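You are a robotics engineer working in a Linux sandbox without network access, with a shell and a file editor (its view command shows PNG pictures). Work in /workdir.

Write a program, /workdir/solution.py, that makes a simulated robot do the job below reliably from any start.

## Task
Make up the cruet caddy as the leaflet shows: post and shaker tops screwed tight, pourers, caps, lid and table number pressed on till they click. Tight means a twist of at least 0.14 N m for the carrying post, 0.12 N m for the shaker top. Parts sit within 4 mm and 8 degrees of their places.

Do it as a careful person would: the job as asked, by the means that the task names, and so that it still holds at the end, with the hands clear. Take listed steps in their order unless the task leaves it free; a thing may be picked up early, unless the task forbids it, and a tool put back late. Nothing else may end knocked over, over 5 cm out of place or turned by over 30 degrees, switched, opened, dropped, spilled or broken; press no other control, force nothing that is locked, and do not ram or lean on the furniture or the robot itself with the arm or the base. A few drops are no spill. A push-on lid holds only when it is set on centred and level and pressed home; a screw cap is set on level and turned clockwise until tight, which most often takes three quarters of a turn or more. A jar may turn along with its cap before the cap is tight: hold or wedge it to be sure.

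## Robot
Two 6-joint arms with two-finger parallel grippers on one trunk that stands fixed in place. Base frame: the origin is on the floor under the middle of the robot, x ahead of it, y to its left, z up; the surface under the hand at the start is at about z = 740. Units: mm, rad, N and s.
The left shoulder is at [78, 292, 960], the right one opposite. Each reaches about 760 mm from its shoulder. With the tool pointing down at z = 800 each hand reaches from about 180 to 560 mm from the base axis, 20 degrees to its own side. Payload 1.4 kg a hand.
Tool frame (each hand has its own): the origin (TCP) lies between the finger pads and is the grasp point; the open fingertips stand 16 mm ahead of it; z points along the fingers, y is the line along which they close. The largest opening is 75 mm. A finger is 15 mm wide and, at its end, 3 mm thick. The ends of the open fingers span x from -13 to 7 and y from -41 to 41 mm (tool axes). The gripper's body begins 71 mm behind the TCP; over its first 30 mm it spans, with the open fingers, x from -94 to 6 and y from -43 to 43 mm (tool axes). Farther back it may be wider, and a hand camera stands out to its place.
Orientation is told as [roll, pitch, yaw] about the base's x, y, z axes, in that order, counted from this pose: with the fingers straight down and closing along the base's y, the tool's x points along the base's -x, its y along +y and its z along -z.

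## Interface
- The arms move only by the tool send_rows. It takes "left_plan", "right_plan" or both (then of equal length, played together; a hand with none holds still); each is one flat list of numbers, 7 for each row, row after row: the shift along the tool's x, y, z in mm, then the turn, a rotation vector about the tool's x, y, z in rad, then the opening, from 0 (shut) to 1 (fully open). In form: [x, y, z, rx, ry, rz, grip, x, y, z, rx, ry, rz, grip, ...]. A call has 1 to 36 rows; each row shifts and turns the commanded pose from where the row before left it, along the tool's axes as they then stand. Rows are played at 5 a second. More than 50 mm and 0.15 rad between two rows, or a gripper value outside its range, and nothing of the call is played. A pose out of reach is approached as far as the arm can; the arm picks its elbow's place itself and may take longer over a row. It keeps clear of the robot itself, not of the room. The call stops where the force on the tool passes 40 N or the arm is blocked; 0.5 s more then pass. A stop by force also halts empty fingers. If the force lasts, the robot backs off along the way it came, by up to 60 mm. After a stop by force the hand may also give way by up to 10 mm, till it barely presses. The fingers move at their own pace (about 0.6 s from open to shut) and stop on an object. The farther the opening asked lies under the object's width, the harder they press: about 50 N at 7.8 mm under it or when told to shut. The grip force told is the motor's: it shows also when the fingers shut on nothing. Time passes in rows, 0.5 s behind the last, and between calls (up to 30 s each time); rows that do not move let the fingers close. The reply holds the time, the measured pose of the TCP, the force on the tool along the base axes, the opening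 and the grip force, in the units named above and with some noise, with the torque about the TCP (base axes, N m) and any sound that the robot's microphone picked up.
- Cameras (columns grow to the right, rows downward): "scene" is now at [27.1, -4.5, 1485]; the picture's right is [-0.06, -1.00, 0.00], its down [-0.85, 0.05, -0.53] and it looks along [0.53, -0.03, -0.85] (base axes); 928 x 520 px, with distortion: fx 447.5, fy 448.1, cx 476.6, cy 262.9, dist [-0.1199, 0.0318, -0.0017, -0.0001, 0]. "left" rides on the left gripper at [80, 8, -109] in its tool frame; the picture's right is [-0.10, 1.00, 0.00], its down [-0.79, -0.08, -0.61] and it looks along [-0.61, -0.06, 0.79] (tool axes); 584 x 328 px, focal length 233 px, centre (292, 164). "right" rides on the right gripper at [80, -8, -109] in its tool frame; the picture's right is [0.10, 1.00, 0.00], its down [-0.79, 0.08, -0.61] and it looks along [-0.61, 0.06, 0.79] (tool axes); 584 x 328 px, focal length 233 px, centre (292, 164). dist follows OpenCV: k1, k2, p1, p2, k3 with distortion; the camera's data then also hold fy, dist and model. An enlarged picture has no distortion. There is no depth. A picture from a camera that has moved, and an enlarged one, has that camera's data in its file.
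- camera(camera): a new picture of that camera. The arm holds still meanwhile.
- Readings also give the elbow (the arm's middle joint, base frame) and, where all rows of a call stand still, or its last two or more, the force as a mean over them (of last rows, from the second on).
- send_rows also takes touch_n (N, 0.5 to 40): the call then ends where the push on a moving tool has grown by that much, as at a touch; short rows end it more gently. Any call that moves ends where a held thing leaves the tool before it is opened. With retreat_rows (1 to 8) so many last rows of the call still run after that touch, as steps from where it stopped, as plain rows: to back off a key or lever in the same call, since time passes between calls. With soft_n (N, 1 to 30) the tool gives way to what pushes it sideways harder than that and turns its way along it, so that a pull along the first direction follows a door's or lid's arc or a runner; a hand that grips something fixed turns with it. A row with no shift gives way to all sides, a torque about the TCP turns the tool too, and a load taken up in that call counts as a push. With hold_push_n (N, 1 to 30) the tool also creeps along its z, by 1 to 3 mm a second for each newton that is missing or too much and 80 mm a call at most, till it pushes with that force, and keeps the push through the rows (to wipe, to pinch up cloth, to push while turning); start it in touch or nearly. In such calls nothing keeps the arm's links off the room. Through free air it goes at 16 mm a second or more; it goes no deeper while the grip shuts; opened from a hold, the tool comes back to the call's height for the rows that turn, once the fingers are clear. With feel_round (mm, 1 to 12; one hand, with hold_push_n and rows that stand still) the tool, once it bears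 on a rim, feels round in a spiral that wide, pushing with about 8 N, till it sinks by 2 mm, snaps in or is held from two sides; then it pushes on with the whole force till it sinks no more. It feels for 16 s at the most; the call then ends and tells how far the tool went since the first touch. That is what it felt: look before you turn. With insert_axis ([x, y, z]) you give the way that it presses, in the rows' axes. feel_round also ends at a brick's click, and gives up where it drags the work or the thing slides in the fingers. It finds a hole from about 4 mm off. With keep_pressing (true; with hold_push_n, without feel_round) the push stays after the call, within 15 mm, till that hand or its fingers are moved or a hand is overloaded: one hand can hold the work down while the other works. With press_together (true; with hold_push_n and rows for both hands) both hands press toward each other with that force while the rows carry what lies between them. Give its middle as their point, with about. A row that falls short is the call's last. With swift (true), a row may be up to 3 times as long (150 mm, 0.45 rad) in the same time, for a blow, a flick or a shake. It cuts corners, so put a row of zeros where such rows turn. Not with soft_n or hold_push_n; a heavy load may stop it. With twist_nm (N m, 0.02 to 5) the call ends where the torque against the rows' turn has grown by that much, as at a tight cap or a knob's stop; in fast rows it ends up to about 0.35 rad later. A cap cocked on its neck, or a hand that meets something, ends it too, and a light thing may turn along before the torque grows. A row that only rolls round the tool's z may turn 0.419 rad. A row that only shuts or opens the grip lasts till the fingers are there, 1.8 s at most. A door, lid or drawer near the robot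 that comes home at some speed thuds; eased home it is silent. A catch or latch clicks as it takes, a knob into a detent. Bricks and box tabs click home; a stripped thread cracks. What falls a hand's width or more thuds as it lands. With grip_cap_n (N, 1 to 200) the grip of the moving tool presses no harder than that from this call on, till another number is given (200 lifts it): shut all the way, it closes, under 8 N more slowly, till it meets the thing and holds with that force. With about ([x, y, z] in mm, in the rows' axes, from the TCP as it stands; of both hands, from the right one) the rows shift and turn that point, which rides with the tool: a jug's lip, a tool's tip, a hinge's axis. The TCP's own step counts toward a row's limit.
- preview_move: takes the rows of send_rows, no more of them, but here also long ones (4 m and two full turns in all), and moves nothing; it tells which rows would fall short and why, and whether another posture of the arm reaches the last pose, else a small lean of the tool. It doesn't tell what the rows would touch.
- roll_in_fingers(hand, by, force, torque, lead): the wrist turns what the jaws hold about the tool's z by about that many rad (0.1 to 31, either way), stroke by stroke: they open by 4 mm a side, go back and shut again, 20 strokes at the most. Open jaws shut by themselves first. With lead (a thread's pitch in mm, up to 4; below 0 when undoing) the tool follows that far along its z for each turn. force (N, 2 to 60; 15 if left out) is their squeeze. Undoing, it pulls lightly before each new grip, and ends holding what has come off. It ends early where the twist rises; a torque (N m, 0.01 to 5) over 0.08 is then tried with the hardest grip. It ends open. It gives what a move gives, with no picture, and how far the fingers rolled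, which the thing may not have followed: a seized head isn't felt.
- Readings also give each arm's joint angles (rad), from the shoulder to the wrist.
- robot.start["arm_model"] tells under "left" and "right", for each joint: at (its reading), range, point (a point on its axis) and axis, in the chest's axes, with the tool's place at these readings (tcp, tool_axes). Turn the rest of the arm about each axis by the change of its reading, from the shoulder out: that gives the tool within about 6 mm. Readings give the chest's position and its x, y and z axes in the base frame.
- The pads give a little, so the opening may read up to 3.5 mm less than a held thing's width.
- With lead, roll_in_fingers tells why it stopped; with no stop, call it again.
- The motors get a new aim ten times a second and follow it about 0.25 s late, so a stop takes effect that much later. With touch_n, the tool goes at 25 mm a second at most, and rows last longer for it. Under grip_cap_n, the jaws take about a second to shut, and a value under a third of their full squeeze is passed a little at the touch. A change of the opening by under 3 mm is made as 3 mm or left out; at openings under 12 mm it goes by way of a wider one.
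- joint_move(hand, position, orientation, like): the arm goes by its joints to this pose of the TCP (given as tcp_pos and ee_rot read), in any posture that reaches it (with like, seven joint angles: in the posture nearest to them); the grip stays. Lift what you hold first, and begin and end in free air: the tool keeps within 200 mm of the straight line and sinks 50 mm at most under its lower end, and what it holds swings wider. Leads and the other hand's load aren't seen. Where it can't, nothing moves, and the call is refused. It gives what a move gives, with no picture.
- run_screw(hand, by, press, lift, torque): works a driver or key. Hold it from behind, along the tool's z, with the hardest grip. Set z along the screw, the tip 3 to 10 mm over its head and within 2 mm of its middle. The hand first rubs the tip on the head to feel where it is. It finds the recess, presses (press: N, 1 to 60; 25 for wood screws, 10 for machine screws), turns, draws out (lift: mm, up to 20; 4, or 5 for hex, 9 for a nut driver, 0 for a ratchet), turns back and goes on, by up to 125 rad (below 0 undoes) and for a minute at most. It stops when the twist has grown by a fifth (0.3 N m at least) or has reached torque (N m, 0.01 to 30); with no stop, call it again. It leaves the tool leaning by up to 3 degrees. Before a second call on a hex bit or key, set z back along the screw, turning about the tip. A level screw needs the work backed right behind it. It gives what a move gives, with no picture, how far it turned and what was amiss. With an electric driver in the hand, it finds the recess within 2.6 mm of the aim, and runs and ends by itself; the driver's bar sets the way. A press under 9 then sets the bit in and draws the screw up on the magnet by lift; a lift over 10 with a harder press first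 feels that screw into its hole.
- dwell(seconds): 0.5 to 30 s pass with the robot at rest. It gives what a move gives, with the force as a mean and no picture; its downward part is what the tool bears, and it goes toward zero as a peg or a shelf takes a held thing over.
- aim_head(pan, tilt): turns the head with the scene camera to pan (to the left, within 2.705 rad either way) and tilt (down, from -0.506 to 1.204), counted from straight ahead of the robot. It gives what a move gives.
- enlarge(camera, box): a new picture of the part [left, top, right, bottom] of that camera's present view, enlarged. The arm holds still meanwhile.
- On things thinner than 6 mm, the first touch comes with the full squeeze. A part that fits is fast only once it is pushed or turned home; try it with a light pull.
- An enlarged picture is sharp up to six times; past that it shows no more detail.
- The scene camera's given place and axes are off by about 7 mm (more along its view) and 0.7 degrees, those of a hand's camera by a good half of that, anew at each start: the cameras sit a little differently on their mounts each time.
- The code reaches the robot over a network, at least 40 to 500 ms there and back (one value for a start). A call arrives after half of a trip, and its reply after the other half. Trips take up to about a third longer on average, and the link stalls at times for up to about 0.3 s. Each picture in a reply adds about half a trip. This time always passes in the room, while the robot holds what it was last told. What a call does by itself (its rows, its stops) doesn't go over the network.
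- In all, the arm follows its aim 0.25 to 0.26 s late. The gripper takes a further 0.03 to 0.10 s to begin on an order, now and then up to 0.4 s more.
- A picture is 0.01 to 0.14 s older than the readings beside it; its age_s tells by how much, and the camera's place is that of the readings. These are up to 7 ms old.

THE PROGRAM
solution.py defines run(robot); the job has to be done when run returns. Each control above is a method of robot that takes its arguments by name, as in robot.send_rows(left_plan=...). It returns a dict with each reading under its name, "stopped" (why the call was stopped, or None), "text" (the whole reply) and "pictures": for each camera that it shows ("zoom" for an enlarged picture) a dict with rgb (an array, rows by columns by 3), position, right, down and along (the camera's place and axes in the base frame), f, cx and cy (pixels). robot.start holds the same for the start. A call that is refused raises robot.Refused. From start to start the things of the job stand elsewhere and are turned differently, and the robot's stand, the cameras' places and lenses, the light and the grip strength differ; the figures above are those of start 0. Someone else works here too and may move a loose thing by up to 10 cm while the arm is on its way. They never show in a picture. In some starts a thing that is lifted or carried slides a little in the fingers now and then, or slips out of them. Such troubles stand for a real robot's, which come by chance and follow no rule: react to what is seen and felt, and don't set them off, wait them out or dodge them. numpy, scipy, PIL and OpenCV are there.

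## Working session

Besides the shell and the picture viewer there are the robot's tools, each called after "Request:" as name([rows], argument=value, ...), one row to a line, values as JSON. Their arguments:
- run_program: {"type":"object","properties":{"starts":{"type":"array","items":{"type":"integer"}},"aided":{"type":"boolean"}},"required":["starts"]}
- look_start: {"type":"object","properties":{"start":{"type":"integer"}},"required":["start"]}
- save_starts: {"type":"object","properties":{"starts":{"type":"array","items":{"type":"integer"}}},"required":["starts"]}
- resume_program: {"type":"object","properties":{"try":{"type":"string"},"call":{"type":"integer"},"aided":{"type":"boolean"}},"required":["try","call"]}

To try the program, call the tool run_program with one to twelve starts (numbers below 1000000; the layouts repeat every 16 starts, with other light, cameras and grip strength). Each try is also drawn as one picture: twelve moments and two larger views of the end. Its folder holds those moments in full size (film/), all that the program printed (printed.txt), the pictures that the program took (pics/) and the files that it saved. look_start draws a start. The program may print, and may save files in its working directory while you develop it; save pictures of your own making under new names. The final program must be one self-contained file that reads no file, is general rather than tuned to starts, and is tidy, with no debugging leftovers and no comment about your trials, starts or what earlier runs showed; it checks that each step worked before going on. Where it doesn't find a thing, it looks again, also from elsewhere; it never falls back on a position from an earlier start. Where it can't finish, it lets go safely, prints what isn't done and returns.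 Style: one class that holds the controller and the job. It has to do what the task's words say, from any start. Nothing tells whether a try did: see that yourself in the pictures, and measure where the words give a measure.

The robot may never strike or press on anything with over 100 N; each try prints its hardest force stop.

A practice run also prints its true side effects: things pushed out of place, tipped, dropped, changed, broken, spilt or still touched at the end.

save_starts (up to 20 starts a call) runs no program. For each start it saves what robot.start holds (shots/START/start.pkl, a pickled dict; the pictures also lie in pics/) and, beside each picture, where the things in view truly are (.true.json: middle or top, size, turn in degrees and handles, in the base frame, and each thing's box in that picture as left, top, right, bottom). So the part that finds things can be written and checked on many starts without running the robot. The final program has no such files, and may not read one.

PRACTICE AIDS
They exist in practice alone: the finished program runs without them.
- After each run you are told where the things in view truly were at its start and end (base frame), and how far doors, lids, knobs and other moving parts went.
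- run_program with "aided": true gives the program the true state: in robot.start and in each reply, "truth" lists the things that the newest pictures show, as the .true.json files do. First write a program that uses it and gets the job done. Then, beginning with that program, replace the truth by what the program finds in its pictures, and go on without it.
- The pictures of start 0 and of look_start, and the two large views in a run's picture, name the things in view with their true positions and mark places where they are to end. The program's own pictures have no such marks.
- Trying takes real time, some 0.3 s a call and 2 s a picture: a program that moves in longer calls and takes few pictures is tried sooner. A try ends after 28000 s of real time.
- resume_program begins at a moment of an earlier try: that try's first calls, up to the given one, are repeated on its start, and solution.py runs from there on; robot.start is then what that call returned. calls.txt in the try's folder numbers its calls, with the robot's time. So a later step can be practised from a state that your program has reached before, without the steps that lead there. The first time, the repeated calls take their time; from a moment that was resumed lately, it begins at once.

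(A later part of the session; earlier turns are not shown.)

```bash
cd /workdir && ls && wc -l src/*.py && df -h . | tail -1 && ls runs | tail -20
```

```text
__pycache__
bak
cal1.py
cal2.py
dev.py
dev_solution.py
ed.py
feas.py
kin0.py
lab.py
lay.py
lg.sh
lib.py
map.py
mock.py
mode.sh
mont.py
pecks.py
pics
py
rect.py
rect2.py
rect3.py
refine.py
res.sh
runs
shots
show.py
side.py
slides.py
solution.py
src
start0
tmp
why.py
   100 src/a_head.py
    68 src/b_shapes.py
    83 src/b_table.py
   420 src/c_vision.py
   277 src/d_arm.py
   124 src/e_grasp.py
   226 src/f_belief.py
   216 src/g_motion.py
   299 src/h_plan.py
   132 src/i_look.py
   314 src/j_skills.py
    67 src/k_screw.py
   130 src/l_survey.py
   130 src/m_job.py
     2 src/z_run.py
  2588 total
/dev/vda        252G   11G   71G  14% /
044_start39
045_start39
046_start39
047_start24
047_start38
047_start49
047_start58
048_start35
048_start38
048_start52
048_start61
049_start38
050_start38
051_start64
051_start66
051_start69
051_start71
051_start73
051_start75
051_start76
```

```bash
cd /workdir && cat src/a_head.py src/b_shapes.py src/b_table.py
```

```text
"""Makes up the cruet caddy in the order of its leaflet, with two soft arms and three cameras."""
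from itertools import product
from types import SimpleNamespace as Record

import cv2
import numpy as np
from scipy.ndimage import gaussian_filter1d, maximum_filter, minimum_filter
from scipy.sparse.csgraph import dijkstra
from scipy.spatial import ConvexHull
from scipy.spatial.transform import Rotation

# ---------------------------------------------------------------------------------------------
# Poses: 4 x 4 matrices, in mm and rad. Most functions also take stacks of them.
# ---------------------------------------------------------------------------------------------
TABLE = 740.0
X, Y, Z = np.eye(3)
DEG = np.pi / 180
DOWN = np.diag([-1.0, 1.0, -1.0, 1.0])


def unit(v):
    return v / np.maximum(np.linalg.norm(v, axis=-1, keepdims=True), 1e-9)


def shift(v):
    v = np.asarray(v, float)
    pose = np.broadcast_to(np.eye(4), v.shape[:-1] + (4, 4)).copy()
    pose[..., :3, 3] = v
    return pose


def turn(axis, angle=1.0):
    v = np.asarray(axis, float) * np.asarray(angle, float)[..., None]
    pose = shift(np.zeros(v.shape))
    pose[..., :3, :3] = Rotation.from_rotvec(v.reshape(-1, 3)).as_matrix().reshape(v.shape + (3,))
    return pose


def inverse(pose):
    back = pose.copy()
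    back[..., :3, :3] = np.swapaxes(pose[..., :3, :3], -1, -2)
    back[..., :3, 3] = -np.einsum("...ji,...j->...i", pose[..., :3, :3], pose[..., :3, 3])
    return back


def carry(pose, points):
    """Points of a pose's own frame, told in the outer frame."""
    points = np.asarray(points, float)
    moved = points @ np.swapaxes(pose[..., :3, :3], -1, -2)
    return moved + (pose[..., None, :3, 3] if points.ndim > 1 else pose[..., :3, 3])


def nudged(pose, step):
    """The pose shifted by step[:3] and turned about its own origin by step[3:], in outer axes."""
    moved = turn(step[..., 3:]) @ pose
    moved[..., :3, 3] = pose[..., :3, 3] + step[..., :3]
    return moved


def step_between(start, end):
    """The step for which nudged(start, step) is end."""
    spin = end[..., :3, :3] @ np.swapaxes(start[..., :3, :3], -1, -2)
    spin = Rotation.from_matrix(spin.reshape(-1, 3, 3)).as_rotvec().reshape(spin.shape[:-1])
    return np.concatenate([end[..., :3, 3] - start[..., :3, 3], spin], -1)


def angle_between(a, b):
    return np.arccos(np.clip(np.sum(unit(a) * unit(b), -1), -1, 1))


def heading(v):
    return np.arctan2(v[..., 1], v[..., 0])


def wrapped(angle, period=2 * np.pi):
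    return (angle + period / 2) % period - period / 2


def lever(start, end):
    """Maps a step of one pose to the step of another that is fixed to it."""
    matrix = np.eye(6)
    matrix[:3, 3:] = np.cross(np.eye(3), end[:3, 3] - start[:3, 3]).T
    return matrix


def in_axes(pose):
    """Maps a step told in a pose's own axes to the outer axes."""
    return np.kron(np.eye(2), pose[:3, :3])


def spread(shifts, turns, axes=np.eye(4)):
    """Covariance of a step, from its deviations in mm and degrees along the given axes."""
    sigma = np.concatenate([np.broadcast_to(shifts, 3), np.broadcast_to(turns, 3) * DEG])
    return in_axes(axes) @ np.diag(sigma ** 2) @ in_axes(axes).T


def changed(record, **fields):
    return Record(**{**vars(record), **fields})


# ---------------------------------------------------------------------------------------------
# The parts. Each has its origin in the middle of its underside and z up, as it stands at the end.
# ---------------------------------------------------------------------------------------------
FILLET = 2.0


def box_corners(low, high):
    return np.array([(x, y, z) for x in (low[0], high[0]) for y in (low[1], high[1])
                     for z in (low[2], high[2])], float)


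def box_lines(low, high):
    corners = box_corners(low, high)
    return [(corners[i], corners[i | bit]) for i in range(8) for bit in (1, 2, 4) if not i & bit]


def level_frame(x, y, z, length, width):
    lines = box_lines((x - length / 2, y - width / 2, z), (x + length / 2, y + width / 2, z + 1))
    return [(start, end) for start, end in lines if start[2] == end[2] == z]


def centred_box(length, width, height):
    return (-length / 2, -width / 2, 0), (length / 2, width / 2, height)


def make_shape(profile=(), creases=(), boxes=(), hulls=(), rings=(), lines=(), colour=None, spots=None):
    """A profile of (radius, height) turned about z, boxes and convex hulls, and the edges that show.

    Creases are circles round z, rings level circles elsewhere; spots are points that show the colour.
    """
    profile = np.array(profile, float).reshape(-1, 2)
    solids = [box_corners(*box) for box in boxes] + [np.array(hull, float) for hull in hulls]
    rim = np.concatenate(solids + [np.c_[profile[:, :1] * way[:2], profile[:, 1]] for way in (X, -X, Y, -Y)])
    middle = (rim.min(0) + rim.max(0)) / 2
    circle = turn(Z, np.arange(16) * np.pi / 8)[:, :3, 0]
    drums = [np.concatenate([radius * circle + z * Z for radius, z in ends]) for ends in zip(profile, profile[1:])]
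    return Record(
        cones=np.hstack([profile[:-1], profile[1:]]), boxes=np.array(boxes, float),
        hulls=[np.unique(ConvexHull(solid).equations.round(6), axis=0) for solid in solids],
        rings=[(0, 0, z, radius) for radius, z in creases] + list(rings),
        lines=[np.array(line, float) for line in lines], fillets=[], colour=colour, spots=spots, rim=rim, skin=solids + drums,
        middle=middle, radius=np.linalg.norm(rim - middle, axis=1).max(), height=rim[:, 2].max())


def turned_shape(profile, creases, colour, coloured, stripes=()):
    """A turned part; creases are indices of its profile, coloured is (radius, from, to)."""
    radius, low, high = coloured
    spots = [(radius * np.cos(2.4 * i), radius * np.sin(2.4 * i), z) for i, z in enumerate(np.linspace(low, high, 24))]
    stripes = [(np.max(profile, 0)[0] + 0.2, z) for z in stripes]
    return make_shape(profile, [profile[i] for i in creases] + stripes, colour=colour, spots=np.array(spots))


def rounded(shape):
    """A box shape with its edges rounded; each fillet tells the ends of its axis and the normals of its faces."""
    (low, high), = shape.boxes
    fillets = [(start, end, *(np.sign(start - shape.middle)[:, None] * np.eye(3))[start == end])
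               for start, end in box_lines(low + FILLET, high - FILLET)]
    core = make_shape(hulls=[[fillet[end] + FILLET * face for fillet in fillets for end in (0, 1) for face in fillet[2:]]])
    return changed(shape, lines=shape.lines[12:], fillets=fillets, hulls=core.hulls)


def box_shape(size, colour, lines=(), coloured=None, **more):
    box = centred_box(*size)
    low, high = np.array(coloured or box, float)
    spots = low + (high - low) * (0.1 + 0.8 * (np.outer(np.arange(48) + 0.5, [1 / 48, 0.618, 0.755]) % 1))
    return make_shape(boxes=[box], lines=box_lines(*box) + list(lines), colour=colour, spots=spots, **more)


BLOCK_TOP = 30.0
CRUET = [(0, 0), (22.5, 0), (24.2, 2.3), (24.2, 66), (22.4, 75.4), (18.4, 82), (14.5, 88.4), (11.8, 95),
         (11.4, 108.3), (12.3, 109.3), (12.3, 111.1), (11.4, 112.1), (8, 112.1), (8, 90), (0, 90)]
CRUET_STRIPES = (34.1, 36.1, 56.3, 58.3)
SHAKER = [(0, 0), (16.5, 0), (18.05, 2.1), (18.05, 46), (17, 49.4), (13.6, 49.4), (13.6, 62.3), (11.4, 62.3),
          (11.4, 56), (0, 56)]
SHAKER_STRIPES = (24.2, 25.5, 42.7, 44)
SHAPES = {
    "block": box_shape((240, 164, BLOCK_TOP), "wood",
                       level_frame(-57.2, 61, BLOCK_TOP, 88, 24.6) + level_frame(57.6, 61, BLOCK_TOP, 92, 6),
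                       rings=[(-75, 8, BLOCK_TOP, 25.6), (75, 8, BLOCK_TOP, 25.6), (-75, -54, BLOCK_TOP, 19.2),
                              (75, -54, BLOCK_TOP, 19.2), (0, -54, BLOCK_TOP, 17.2)]),
    "stand": box_shape((160, 80, 20), "white", level_frame(0, 0, 2, 160, 80),
                       rings=[(-50, 0, 20, 8.15), (0, 0, 20, 8.15), (55, 0, 20, 13.7)]),
    "holder": box_shape((100, 50, 20), "wood"),
    "leaflet": box_shape((424, 4, 300), "white", coloured=((-210, -2, 0), (210, 2, 30))),
    "menu": box_shape((89.4, 3.6, 124.8), "red", [((-44.7, y, 99.7), (44.7, y, 99.7)) for y in (-1.8, 1.8)],
                      ((-44.7, -1.8, 100), (44.7, 1.8, 124.8))),
    "napkins": rounded(box_shape((85, 22, 85), "white", [line for y in (-11, 11) for size in (73, 75) for line in carry(
        shift([0, y, 42.5]) @ turn(X, np.pi / 2), level_frame(0, 0, 0, size, size))])),
    "oil": turned_shape(CRUET, (2, 10, 12), "green", (14, 10, 80), CRUET_STRIPES),
    "vinegar": turned_shape(CRUET, (2, 10, 12), "red", (14, 10, 80), CRUET_STRIPES),
    "salt": turned_shape(SHAKER, (2, 6, 7), "white", (11, 5, 50), SHAKER_STRIPES),
    "pepper": turned_shape(SHAKER, (2, 6, 7), "black", (11, 5, 50), SHAKER_STRIPES),
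    "pot": turned_shape([(0, 0), (14.5, 0), (16, 2.6), (16, 45), (13, 45), (13, 54), (10.9, 54), (10, 54), (10, 68),
                         (0, 68)], (2, 3, 5), "yellow", (10, 5, 38), (21.8, 23, 38.5, 39.8)),
    "lid": turned_shape([(0, 0), (16, 0), (16, 25.6), (15.1, 25.6), (15.1, 29), (8, 30.5), (0, 31)], (1, 2, 4),
                        "blue", (10, 5, 27)),
    "top": turned_shape([(0, 0), (17.45, 0), (17.45, 12.2), (15.95, 15.9), (8, 17.8), (1, 18.3), (0, 18.3)],
                        (1, 2, 3, 5), "steel", (8, 14, 17)),
    "number": turned_shape([(0, 0), (16.1, 0), (16.1, 21.6), (13, 24.6), (0, 24.6)], (1, 2, 3), "white", (9, 15, 24)),
    "post": turned_shape([(0, 0), (12.5, 0), (12.5, 13), (6, 13.5), (6, 101), (7, 101), (13.95, 108), (13.95, 133),
                          (10.4, 137.7), (3.5, 137.7), (3.5, 148), (0, 148)], (1, 2, 6, 7, 10), "wood", (8, 112, 134)),
    "pourer": turned_shape([(0, 0), (6.5, 0), (7.5, 1), (7.5, 10.5), (11.5, 10.5), (11.5, 20.2), (10.2, 21.4),
                            (4.4, 21.4), (3.05, 31.2), (2.75, 50.5), (0, 50.5)], (2, 4, 5, 9), "wood", (4, 1, 9)),
    "cap": turned_shape([(0, 0), (3.3, 0), (6.55, 0), (7.15, 0.6), (7.15, 16), (4.9, 18), (0, 18)], (1, 3, 4, 5), "black",
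                        (4, 3, 15), (10.9,)),
}

# Brightness, redness and blueness against the table, as logarithms of ratios, and their tolerances.
COLOURS = {
    "wood": ((-0.35, 0.21, -0.29), (0.35, 0.08, 0.1)), "green": ((-0.62, -0.4, -0.58), (0.35, 0.15, 0.2)),
    "red": ((-0.75, 0.87, 0.1), (0.45, 0.25, 0.13)), "white": ((0.25, -0.02, 0.07), (0.18, 0.06, 0.07)),
    "black": ((-1.03, 0, 0.1), (0.3, 0.08, 0.1)), "yellow": ((-0.45, 0.2, -1.1), (0.3, 0.1, 0.35)),
    "steel": ((-0.2, 0, 0.03), (0.2, 0.05, 0.06)), "blue": ((-0.5, -0.48, 0.71), (0.35, 0.2, 0.25)),
}

# Where a part may be gripped: at which height, how far behind the fingertips, and how little that is liked.
CRUET_GRIPS = (60, 14, 0), (50, 14, 0.5), (104.5, 8, 5)
SHAKER_GRIPS = (39, 10, 0), (34, 10, 0.5)
GRIPS = {
    "oil": CRUET_GRIPS, "vinegar": CRUET_GRIPS, "salt": SHAKER_GRIPS, "pepper": SHAKER_GRIPS,
    "pot": ((37, 10, 0), (33, 10, 0.5)), "lid": ((18, 10, 0), (22, 10, 0.5)), "top": ((12.5, 7, 0),),
    "number": ((13, 9, 0), (16, 9, 0.5)), "post": ((123, 13, 0),), "pourer": ((16, 7, 0), (41, 7, 3)),
    "cap": ((10, 7, 0), (5, 7, 2), (14, 7, 2)), "menu": ((108, 14, 0), (90, 14, 0.5)), "napkins": ((70, 14, 0), (58, 14, 0.5)),
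}
# How a part may wait on the table, standing (False) or lying (True), if not just standing.
RESTS = {"menu": (), "post": (), "pourer": (True,), "cap": (False, True)}

# The leaflet's steps, and for each part: what it sits on, where, and how deep it goes in. The heights
# of the screwed parts are those before screwing.
STEPS = (("post",), ("number",), ("menu", "napkins"), ("oil", "vinegar"), ("pourer 1", "pourer 2"), ("cap 1", "cap 2"),
         ("salt", "pot", "pepper"), ("top 1", "top 2"), ("lid",))
SEATS = {
    "post": ("block", (0, 8, 34), 8), "number": ("post", (0, 0, 136.6), 11.4),
    "menu": ("block", (57.6, 61, 12), 18), "napkins": ("block", (-57.0, 61, 12), 18),
    "oil": ("block", (-75, 8, 12), 18), "vinegar": ("block", (75, 8, 12), 18),
    "pourer 1": ("oil", (0, 0, 100.5), 11.5), "pourer 2": ("vinegar", (0, 0, 100.5), 11.5),
    "cap 1": ("pourer 1", (0, 0, 40), 10.5), "cap 2": ("pourer 2", (0, 0, 40), 10.5),
    "salt": ("block", (-75, -54, 12), 18), "pot": ("block", (0, -54, 12), 18), "pepper": ("block", (75, -54, 12), 18),
    "top 1": ("salt", (0, 0, 56), 6.3), "top 2": ("pepper", (0, 0, 56), 6.3), "lid": ("pot", (0, 0, 45), 23),
}
# Screwed parts: the thread's pitch and length.
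THREADS = {"post": (1.0, 4.0), "top": (3.0, 6.0)}
# Pressed parts: the push that the grip can give them, and the height and opening for a push with the fingertips.
PRESSES = {"number": (20, 24.6, 0), "pourer": (8, 21.4, 13), "cap": (8, 18, 0), "lid": (20, 31, 0)}
# What stands at a fixed place on another thing at first.
PARTNERS = {"post": ("stand", (55, 0, 4)), "holder": ("menu", (0, 0, -4))}
# Where a part is tried till it goes in: along the way in which its place is most in doubt, and across it.
PECKS = ((0, 0), (0, 0), (1.5, 0), (-1.5, 0), (0, 1.3), (0, -1.3), (1.8, 1.4), (-1.8, -1.4), (1.8, -1.4), (-1.8, 1.4),
         (3.2, 0), (-3.2, 0))
```

```bash
cd /workdir && cat src/c_vision.py
```

```text
# ---------------------------------------------------------------------------------------------
# Seeing: the outline of a known shape is laid over a picture and moved till it meets the edges.
# ---------------------------------------------------------------------------------------------
def camera_pose(picture):
    pose = shift(picture["position"])
    pose[:3, :3] = Rotation.from_matrix(np.transpose([picture[axis] for axis in ("right", "down", "along")])).as_matrix()
    return pose


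def plain_view(camera, picture):
    """A picture's lens and its place as given; the pose is the place as far as it is known."""
    rgb = picture["rgb"].astype(np.float32)
    return Record(camera=camera, rgb=rgb, size=np.array(rgb.shape[1::-1]), f=picture["f"], levels={},
                  centre=np.array([picture["cx"], picture["cy"]]), bulge=np.array(picture.get("dist", (0, 0)))[:2],
                  given=camera_pose(picture), pose=camera_pose(picture),
                  faint=2.0 + 0.6 * np.median(np.abs(rgb[2:] - rgb[:-2]).mean(-1)))


def raw_pixels(view, points):
    """Where points lie in a camera's whole view, with its distortion, or else on its border."""
    flat = np.clip((project(view, points)[0] - view.centre) / view.f, -1.5, 1.5)
    squares = np.sum(flat ** 2, -1, keepdims=True)
    return np.clip(flat * (1 + view.bulge[0] * squares + view.bulge[1] * squares ** 2) * view.f + view.centre, 0, view.size)


def box_round(view, points, most):
    """The part of a camera's whole view that shows the points, enlarged so many times at most."""
    pixels = raw_pixels(view, points)
    size = view.size * np.clip(np.max((np.ptp(pixels, axis=0) + 8) / view.size), 1 / most, 1)
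    low = np.clip((pixels.min(0) + pixels.max(0) - size) / 2, 0, view.size - size)
    return np.r_[low, np.minimum(low + size, view.size)].tolist()


def lens_matrix(view):
    """Maps a direction in the base frame to its pixel, counted as OpenCV does."""
    return np.array([[view.f, 0, view.centre[0] - 0.5], [0, view.f, view.centre[1] - 0.5], Z]) @ view.given[:3, :3].T


def pieced(tiles, whole, points, zoom):
    """One view of the points, made of enlarged tiles of a camera's whole view."""
    pixels = project(whole, points)[0] * zoom
    size = np.ptp(pixels, axis=0).astype(int)
    view = changed(whole, f=whole.f * zoom, centre=whole.centre * zoom - pixels.min(0), size=size, levels={},
                   faint=np.median([tile.faint for tile in tiles]))
    view.rgb, weights = np.zeros((size[1], size[0], 3), np.float32), np.full(size[::-1], 1e-6, np.float32)
    for tile in tiles:
        weight = np.outer(*[np.minimum(np.arange(count), np.arange(count)[::-1]) + 0.01 for count in tile.size[::-1]])
        warp = lens_matrix(view) @ np.linalg.inv(lens_matrix(tile))
        for total, layer in (view.rgb, tile.rgb * weight[..., None]), (weights, weight):
            total += cv2.warpPerspective(layer.astype(np.float32), warp, tuple(size.tolist()))
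    view.rgb /= weights[..., None]
    return view


def project(view, points):
    """Pixels and depths of points in a view, whose pose has the axes right, down and along."""
    local = carry(inverse(view.pose), points)
    depth = np.maximum(local[..., 2], 1.0)
    return local[..., :2] / depth[..., None] * view.f + view.centre, depth


def in_frame(view, pixels, border=3):
    return np.all((pixels >= border) & (pixels < view.size - 1 - border), -1)


def on_level(view, pixels, height):
    """Where the rays through these pixels meet a level plane."""
    flat = (np.asarray(pixels, float) - view.centre) / view.f
    rays = np.concatenate([flat, np.ones(flat.shape[:-1] + (1,))], -1) @ view.pose[:3, :3].T
    length = (height - view.pose[2, 3]) / np.minimum(rays[..., 2:], -1e-3)
    return view.pose[:3, 3] + rays * length


def outline(shape, eye, pitch):
    """Points on a shape's creases and limbs as seen from eye, and their directions."""
    points, tangents = [], []
    for x, y, z, radius in shape.rings:
        angle = np.linspace(0, 2 * np.pi, max(8, int(2 * np.pi * radius / pitch)), endpoint=False)
        radial = np.stack([np.cos(angle), np.sin(angle), 0 * angle], -1)
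        points.append([x, y, z] + radius * radial)
        tangents.append(np.cross(Z, radial))
    lines = list(shape.lines)
    for r0, z0, r1, z1 in shape.cones[shape.cones[:, 3] > shape.cones[:, 1]]:
        cosine = (r0 + (r1 - r0) / (z1 - z0) * (eye[2] - z0)) / max(np.hypot(*eye[:2]), 1e-6)
        if abs(cosine) < 1:
            for angle in heading(eye) + np.arccos(cosine) * np.array([-1, 1]):
                radial = np.array([np.cos(angle), np.sin(angle), 0])
                lines.append((r0 * radial + z0 * Z, r1 * radial + z1 * Z))
    for start, end, one, other in shape.fillets:
        facing = np.array([one, other]) @ (eye - start) > FILLET
        outward = unit(one + other) if facing.all() else unit(np.cross(end - start, eye - start))
        lines += [np.array([start, end]) + FILLET * outward * np.sign(outward @ (one + other))] * int(facing.any())
    for start, end in lines:
        count = max(1, int(np.linalg.norm(end - start) / pitch))
        points.append(start + np.outer((np.arange(count) + 0.5) / count, end - start))
        tangents.append(np.tile(unit(end - start), (count, 1)))
    return np.concatenate(points), np.concatenate(tangents)


def hidden_by(thing, points, eye, grow=0.0):
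    """Which points the thing, made larger by grow, hides from the eye."""
    if hasattr(thing, "balls"):
        ways, offsets = unit(eye - points), thing.balls[:, :3] - points[:, None]
        along = np.clip(np.einsum("pbi,pi->pb", offsets, ways), 0, np.linalg.norm(eye - points, axis=1)[:, None])
        return np.any(np.linalg.norm(offsets - along[..., None] * ways[:, None], axis=-1) < thing.balls[:, 3] + grow, 1)
    to_local = inverse(thing.pose)
    start = carry(to_local, points)
    way = unit(carry(to_local, eye) - start)
    hidden = np.zeros(len(points), bool)
    along = np.sum((thing.shape.middle - start) * way, -1)
    miss = np.linalg.norm(start + way * np.maximum(along, 0)[:, None] - thing.shape.middle, axis=-1)
    near = miss < thing.shape.radius + grow
    if not near.any():
        return hidden
    start, way, hit = start[near], way[near], np.zeros(near.sum(), bool)
    with np.errstate(divide="ignore", invalid="ignore"):
        for planes in thing.shape.hulls:
            rate = way @ planes[:, :3].T
            depth = -(start @ planes[:, :3].T + planes[:, 3] + 0.3 - grow) / rate
            enter = np.where(rate < 0, depth, 0).max(-1)
            leave = np.where(rate >= 0, depth, 1e9).min(-1)
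            hit |= leave > np.maximum(enter, 0)
        if len(thing.shape.cones):
            r0, z0, r1, z1 = thing.shape.cones.T
            (x, y, z), (dx, dy, dz) = start.T[..., None], way.T[..., None]
            slope = (r1 - r0) / np.where(z1 == z0, 1, z1 - z0)
            radius = r0 + slope * (z - z0) + np.sign(z1 - z0) * (grow - 0.2)
            a = dx ** 2 + dy ** 2 - (slope * dz) ** 2
            b = x * dx + y * dy - radius * slope * dz
            root = np.sqrt(b ** 2 - a * (x ** 2 + y ** 2 - radius ** 2))
            for t in ((-b - root) / a, (-b + root) / a):
                hit |= ((t > 0.7) & ((z + t * dz - z0) * (z + t * dz - z1) < 0)).any(-1)
            t = (z0 - z) / dz
            radius = np.hypot(x + t * dx, y + t * dy)
            hit |= ((z1 == z0) & (t > 0.7) & ((radius - r0) * (radius - r1) < 0)).any(-1)
    hidden[near] = hit
    return hidden


def in_sight(view, points, blockers):
    pixels, depth = project(view, points)
    seen = in_frame(view, pixels) & (depth > 20)
    for thing in blockers:
        if seen.any():
            seen[seen] = ~hidden_by(thing, points[seen], view.pose[:3, 3], 1.5)
    return seen


def contour(view, thing, blockers=(), spacing=4.0):
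    """The visible outline of a thing: points in its own frame, their pixels and pixel normals."""
    eye = view.pose[:3, 3]
    distance = np.linalg.norm(carry(thing.pose, thing.shape.middle) - eye)
    pitch = max(spacing * distance / view.f, thing.shape.radius / 40)
    local, tangents = outline(thing.shape, carry(inverse(thing.pose), eye), pitch)
    points = carry(thing.pose, local)
    seen = in_sight(view, points, [other for other in blockers if other.name != thing.name])
    seen[seen] = ~hidden_by(thing, points[seen], eye)
    pixels = project(view, points[seen])[0]
    along = unit(project(view, carry(thing.pose, (local + 0.1 * tangents)[seen]))[0] - pixels)
    return local[seen], pixels, along[:, ::-1] * [1, -1]


def edges_across(view, pixels, normals, reach):
    """Offsets and strengths (0 to 1) of the clearest edges along each normal."""
    offsets = np.arange(-reach - 3, reach + 3.1, 0.5)
    profile = 0
    for side in (-2.4, -1.2, 0, 1.2, 2.4):
        line = pixels + side * normals[:, ::-1] * [1, -1]
        grid = (line[:, None] + offsets[:, None] * normals[:, None] - 0.5).astype(np.float32)
        profile = profile + cv2.remap(view.rgb, grid, None, cv2.INTER_LINEAR, borderMode=cv2.BORDER_REPLICATE) / 5
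    slope = np.linalg.norm(2 * gaussian_filter1d(profile, 1.6, axis=1, order=1), axis=-1)[:, 5:-5]
    left, middle, right = slope[:, :-2], slope[:, 1:-1], slope[:, 2:]
    peaks = np.where((middle > left) & (middle >= right), middle, 0)
    place = offsets[6:-6] + 0.25 * (right - left) / np.maximum(2 * middle - left - right, 1e-6)
    best = np.argsort(-peaks, axis=1)[:, :5]
    strength = np.take_along_axis(peaks, best, 1) ** 2
    return np.take_along_axis(place, best, 1), strength / (strength + view.faint ** 2)


def pixel_slopes(view, thing, points, directions):
    """How far the points' pixels move along the directions, for each part of a step of the thing."""
    pixels, depth = project(view, points)
    sideways = np.sum(directions * (pixels - view.centre), -1, keepdims=True) / view.f
    across = np.hstack([directions, -sideways]) @ view.pose[:3, :3].T * (view.f / depth)[:, None]
    return np.hstack([across, np.cross(points - thing.pose[:3, 3], across)])


def fit(view, thing, blockers, guess, reach):
    """Moves a thing from a guessed pose, within its spread, till its outline meets the edges.

    The copy that comes back tells how much of the outline was in sight (seen) and found (support),
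    how unlikely the move is (surprise), and the picture's information and pull at that pose.
    """
    moved = changed(thing, pose=guess, support=0.0, surprise=0.0)
    for span in (reach, max(reach / 2, 3), 3):
        local, pixels, normals = contour(view, moved, blockers)
        moved.seen = len(local)
        if moved.seen < 8:
            return changed(moved, support=0.0)
        offsets, strengths = edges_across(view, pixels, normals, np.ceil(span))
        targets = offsets + np.sum(pixels * normals, -1)[:, None]
        for width in np.geomspace(span * 0.7, max(span * 0.25, 0.9), 4):
            points = carry(moved.pose, local)
            pixels, depth = project(view, points)
            misses = targets - np.sum(pixels * normals, -1)[:, None]
            votes = strengths * np.exp(-0.5 * (misses / width) ** 2)
            total = votes.sum(-1)
            miss = np.sum(votes * misses, -1) / (total + 1e-9)
            weight = total / (total + 0.3) / (width ** 2 + (0.4 * view.f / depth) ** 2)
            slopes = pixel_slopes(view, moved, points, normals)
            moved.information = slopes.T @ (slopes * weight[:, None])
            wish = slopes.T @ (weight * miss) + moved.information @ step_between(thing.pose, moved.pose)
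            moved.pull = np.linalg.solve(np.eye(6) + moved.information @ thing.spread, wish)
            moved.pose = nudged(thing.pose, thing.spread @ moved.pull)
    slack = np.hypot(1.0, 0.2 * view.f / depth)[:, None]
    moved.support = float((strengths * np.exp(-0.5 * (misses / slack) ** 2)).max(-1).mean())
    moved.surprise = float(moved.pull @ thing.spread @ moved.pull)
    return moved


def shape_doubt(view, thing):
    """How far off a fit may be because the shape is not exact: mostly along the line of sight."""
    middle = shift(carry(thing.pose, thing.shape.middle))
    ray, radius = middle[:3, 3] - view.pose[:3, 3], thing.shape.radius
    doubt = spread(0.15, 0.15 / radius / DEG)
    doubt[:3, :3] += np.outer(ray, ray) * (0.15 / radius + (1.8 / radius) ** 2) ** 2
    return lever(middle, thing.pose) @ doubt @ lever(middle, thing.pose).T


def shrunk(view, factor):
    """The view at a smaller size, with maps of how clear an edge is for eight directions of its normal."""
    if factor not in view.levels:
        small = view.rgb if factor == 1 else cv2.resize(view.rgb, None, fx=1 / factor, fy=1 / factor, interpolation=cv2.INTER_AREA)
        xx, xy, yy = products = np.zeros((3, *small.shape[:2]), np.float32)
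        for channel in range(3):
            smooth = cv2.GaussianBlur(small[..., channel], (0, 0), 0.9)
            gx, gy = (cv2.Sobel(smooth, -1, *way, scale=1 / 8) for way in ((1, 0), (0, 1)))
            for total, (one, other) in zip(products, ((gx, gx), (gx, gy), (gy, gy))):
                total += cv2.GaussianBlur(one * other, (0, 0), 0.8)
        maps = (np.maximum(((xx - yy) * cosine + 2 * xy * sine) / (xx + yy + float(view.faint) ** 2), 0)
                for cosine, sine in turn(Z, np.arange(8) * np.pi / 4)[:, :2, 0].tolist())
        view.levels[factor] = changed(
            view, rgb=small, f=view.f / factor, centre=view.centre / factor, size=np.array(small.shape[1::-1]),
            edges=[(255 * cv2.GaussianBlur(aligned ** 2, (0, 0), 0.8)).round().astype(np.uint8) for aligned in maps])
    return view.levels[factor]


def mean_over(maps, layers, pixels, reach):
    """Mean of the maps' values at the pixels, for each shift of them up to reach."""
    total = np.zeros((2 * reach + 1, 2 * reach + 1), np.float32)
    for layer, (u, v) in zip(layers, pixels.astype(int)):
        top, left = max(v - reach, 0), max(u - reach, 0)
        part = maps[layer][top:max(v + reach + 1, 0), left:max(u + reach + 1, 0)]
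        row, column = top - v + reach, left - u + reach
        total[row:row + part.shape[0], column:column + part.shape[1]] += part
    return total / max(len(pixels), 1)


def edge_scores(view, pixels, normals, reach):
    return mean_over(view.edges, np.round(heading(normals) * 8 / np.pi).astype(int) % 8, pixels, reach) / 255


def guesses(view, thing, blockers):
    """Likely poses of a thing within its spread, and how many pixels off they may still be."""
    local, pixels, normals = contour(view, thing, blockers)
    if len(local) < 8:
        return [], 0
    points = carry(thing.pose, local)
    slopes = pixel_slopes(view, thing, points, normals)
    if np.mean(np.sum(slopes @ thing.spread * slopes, -1)) < 1.5 ** 2:
        return [thing.pose], 5
    sliding = pixel_slopes(view, thing, np.tile(points.mean(0), (2, 1)), np.eye(2))
    firmness = np.linalg.inv(sliding @ thing.spread @ sliding.T + 0.01 * np.eye(2))
    gain = thing.spread @ sliding.T @ firmness
    sizes, ways = np.linalg.eigh(thing.spread - gain @ sliding @ thing.spread)
    ways = ways * np.sqrt(np.maximum(sizes, 0))
    _, sizes, mixes = np.linalg.svd(slopes @ ways / np.sqrt(len(local)), full_matrices=False)
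    factor = int(np.clip(min(max(sizes[0] / 3, view.f / project(view, points[0])[1] / 1.5), pixels.std(0).max() / 9), 1, 4))
    small = shrunk(view, factor)
    reach = int(min(3.5 / np.sqrt(np.linalg.eigvalsh(firmness)[0]) / factor + 2, 150))
    shifts = factor * np.stack(np.meshgrid(*[np.arange(-reach, reach + 1)] * 2), -1)
    counts = np.minimum(np.round(1.1 * sizes[:3] / factor), (6, 2, 1)).astype(int)
    found = []
    for amounts in product(*[np.linspace(-2.5, 2.5, 2 * count + 1) if count else [0] for count in counts]):
        if np.dot(amounts, amounts) < 9:
            pose = nudged(thing.pose, ways @ mixes[:3].T @ amounts)
            _, pixels, normals = contour(small, changed(thing, pose=pose), blockers, 3.0)
            score = edge_scores(small, pixels, normals, reach)
            score -= 0.006 * (np.sum(shifts @ firmness * shifts, -1) + np.dot(amounts, amounts))
            peaks = np.where(score == maximum_filter(score, 7), score, -1).ravel()
            found += [(peaks[i], nudged(pose, gain @ shifts.reshape(-1, 2)[i])) for i in np.argsort(-peaks)[:3]]
    found.sort(key=lambda candidate: -candidate[0])
    return [pose for score, pose in found[:4] if score > 0.7 * found[0][0]], 3 + 3 * factor


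def find(view, thing, blockers):
    """The best fit of a thing in a view, or None where it is out of sight."""
    poses, reach = guesses(view, thing, blockers)
    fits = [fit(view, thing, blockers, pose, reach) for pose in poses]
    return max(fits, key=lambda found: found.support - 0.004 * found.surprise, default=None)


def resting(kind, lying=False):
    """How a thing rests on the table, with its middle over the origin."""
    shape = SHAPES[kind]
    if lying:
        return shift((TABLE + shape.rim[:, 0].max()) * Z) @ turn(Y, np.pi / 2) @ shift(-shape.middle)
    return shift((TABLE + 4 * (kind in ("menu", "post"))) * Z) @ turn(X, -0.49 * (kind == "leaflet"))


def sunflower(count, inner, outer):
    """Points spread evenly over a level ring."""
    turns = np.arange(count)
    radii = np.sqrt(np.linspace(inner ** 2, outer ** 2, count))
    return radii[:, None] * np.stack([np.cos(2.4 * turns), np.sin(2.4 * turns), 0 * turns], -1)


def tones(rgb):
    """Brightness, redness and blueness, as logarithms."""
    return np.log(rgb + 6.0) @ np.array([[1 / 3, 1, 0], [1 / 3, -1, -1], [1 / 3, 0, 1]])


def tones_at(view, points, blockers):
    u, v = project(view, points[in_sight(view, points, blockers)])[0].astype(int).T
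    return tones(np.mean([view.rgb[v + down, u + right] for down in (-1, 0) for right in (-1, 0)], axis=0))


def table_tone(view, spot, radius, blockers):
    """The table's tone round a spot, or None where too little of the table shows there."""
    seen = tones_at(view, sunflower(120, radius, radius + 110) + [*spot[:2], TABLE], blockers)
    seen = seen[np.abs(seen[:, 1:] - view.table[1:]).max(1) < 0.045]
    return np.median(seen, axis=0) if len(seen) > 15 else None


def colour_miss(view, thing, blockers):
    """How far a thing's colour, taken against the table round it, is from what it should be; 1 is usual."""
    others = [other for other in blockers if other.name != thing.name]
    seen = tones_at(view, carry(thing.pose, thing.shape.spots), others)
    table = table_tone(view, thing.pose[:3, 3], thing.shape.radius, [*others, thing])
    usual, tolerance = COLOURS[thing.shape.colour]
    return np.inf if table is None or len(seen) < 4 else np.abs((np.median(seen, axis=0) - table - usual) / tolerance).max()


def bare_share(view, thing, blockers):
    """How much of the ground round a thing, or before the leaflet, has the table's colour."""
    if thing.kind == "leaflet":
        middles = carry(thing.pose, np.outer(np.linspace(-190, 190, 8), X)) - 14 * unit(thing.pose[:3, 1] * [1, 1, 0])
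    else:
        middles = carry(thing.pose, thing.shape.middle) + SPINS[::4, :3, 0] * (thing.shape.radius + 10)
    patches = [tones_at(view, [*middle[:2], TABLE] + sunflower(16, 0, 9), [*blockers, thing]) for middle in middles]
    bare = [np.all(np.abs(np.median(patch, axis=0) - view.table) < (0.9, 0.04, 0.04)) for patch in patches if len(patch) > 5]
    return np.mean(bare) if bare else 1.0


def likeness(view, found, blockers):
    """How well a fit stands for a thing on the table: by its edges, its colour and what is round it."""
    shown = found.seen / len(contour(changed(view, centre=view.centre + 5000, size=view.size + 10000), found)[0])
    colour = np.clip(colour_miss(view, found, blockers) - 0.8, 0, 5) * (0.03 if found.kind in ("pourer", "leaflet") else 0.15)
    on_block = carry(found.pose, found.shape.rim)[:, 2].min() > TABLE + BLOCK_TOP / 2
    bare = 0.6 if on_block else bare_share(view, found, blockers)
    return found.support - 0.003 * found.surprise - 0.3 * max(0.7 - shown, 0) - colour - 0.5 * max(0.7 - bare, 0)


def table_grid(pitch):
    return np.array([(x, y, TABLE) for x in range(230, 831, pitch) for y in range(-650, 651, pitch)], float)


def unexplained(view, factor, known):
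    """The edge maps and tones of a view at a smaller size, without what the known things account for."""
    small = shrunk(view, factor)
    free = np.ones(small.rgb.shape[:2], np.uint8)
    for thing in known:
        for part in thing.shape.skin:
            pixels, depth = project(small, carry(thing.pose, part))
            if depth.min() > 20:
                hull = cv2.convexHull(pixels.round().astype(np.int32))
                cv2.fillConvexPoly(free, hull, 0)
                cv2.polylines(free, [hull], True, 0, 2)
    return changed(small, edges=[edges * free for edges in small.edges], free=free)


def candidates(view, thing, spots, cell, blockers):
    """Places round the spots where a resting thing, turned any way, meets edges and its colour; the best first."""
    round_about = is_turned(thing) and abs(thing.pose[2, 2]) > 0.99
    spins = NO_SPIN if round_about else SPINS if thing.kind != "leaflet" else turn(Z, np.arange(-120, -59, 5) * DEG)
    usual, tolerance = COLOURS[thing.shape.colour]
    levels, found = {}, []
    for spot in spots:
        table = table_tone(view, spot, 0, blockers)
        if table is None or thing.kind == "leaflet" and spot[0] < 600:
            continue
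        scale = view.f / np.linalg.norm(spot - view.pose[:3, 3])
        factor = int(2 ** np.clip(np.round(np.log2(scale * thing.shape.radius / 20)), 0, 3))
        if factor not in levels:
            levels[factor] = unexplained(view, factor, [other for other in blockers if hasattr(other, "shape")
                                                        and (other.name != "block" or spot[2] == TABLE)])
        small, reach = levels[factor], int(0.6 * cell * scale / factor) + 1
        anchor, span = project(small, spot)[0], reach + 3 * thing.shape.radius * scale / factor
        low, high = (np.clip(anchor + way * span, 0, small.size).astype(int) for way in (-1, 1))
        crop = np.s_[low[1]:high[1], low[0]:high[0]]
        tint = small.free[crop] / (1 + np.sum(((tones(small.rgb[crop]) - table - usual) / tolerance) ** 4, -1) / 3)
        for spin in spins:
            pose = shift(spot - TABLE * Z) @ spin @ thing.pose
            _, pixels, normals = contour(small, changed(thing, pose=pose), (), 2.5)
            score, count = edge_scores(small, pixels, normals, reach), len(pixels)
            if score.max() < 0.03 and spin[0, 0] == 1:
                break
            pixels = project(small, carry(pose, thing.shape.spots[::2]))[0] - low
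            score *= (0.4 + mean_over([tint], np.zeros(len(pixels), int), pixels, reach)) * min(count / 20, 1)
            peaks = np.where(score == maximum_filter(score, 9), score, 0)
            for index in np.argpartition(-peaks.ravel(), 2)[:1 + round_about]:
                offset = np.array(np.unravel_index(index, score.shape)[::-1]) - reach
                found.append((peaks.flat[index], shift(on_level(small, anchor + offset, spot[2]) - spot) @ pose))
    chosen = []
    for _, pose in sorted(found, key=lambda candidate: -candidate[0])[:200]:
        if len(chosen) < 8 and all(way_length(pose, other) > 12 + 28 * (not round_about) for other in chosen):
            chosen.append(pose)
    return chosen
```

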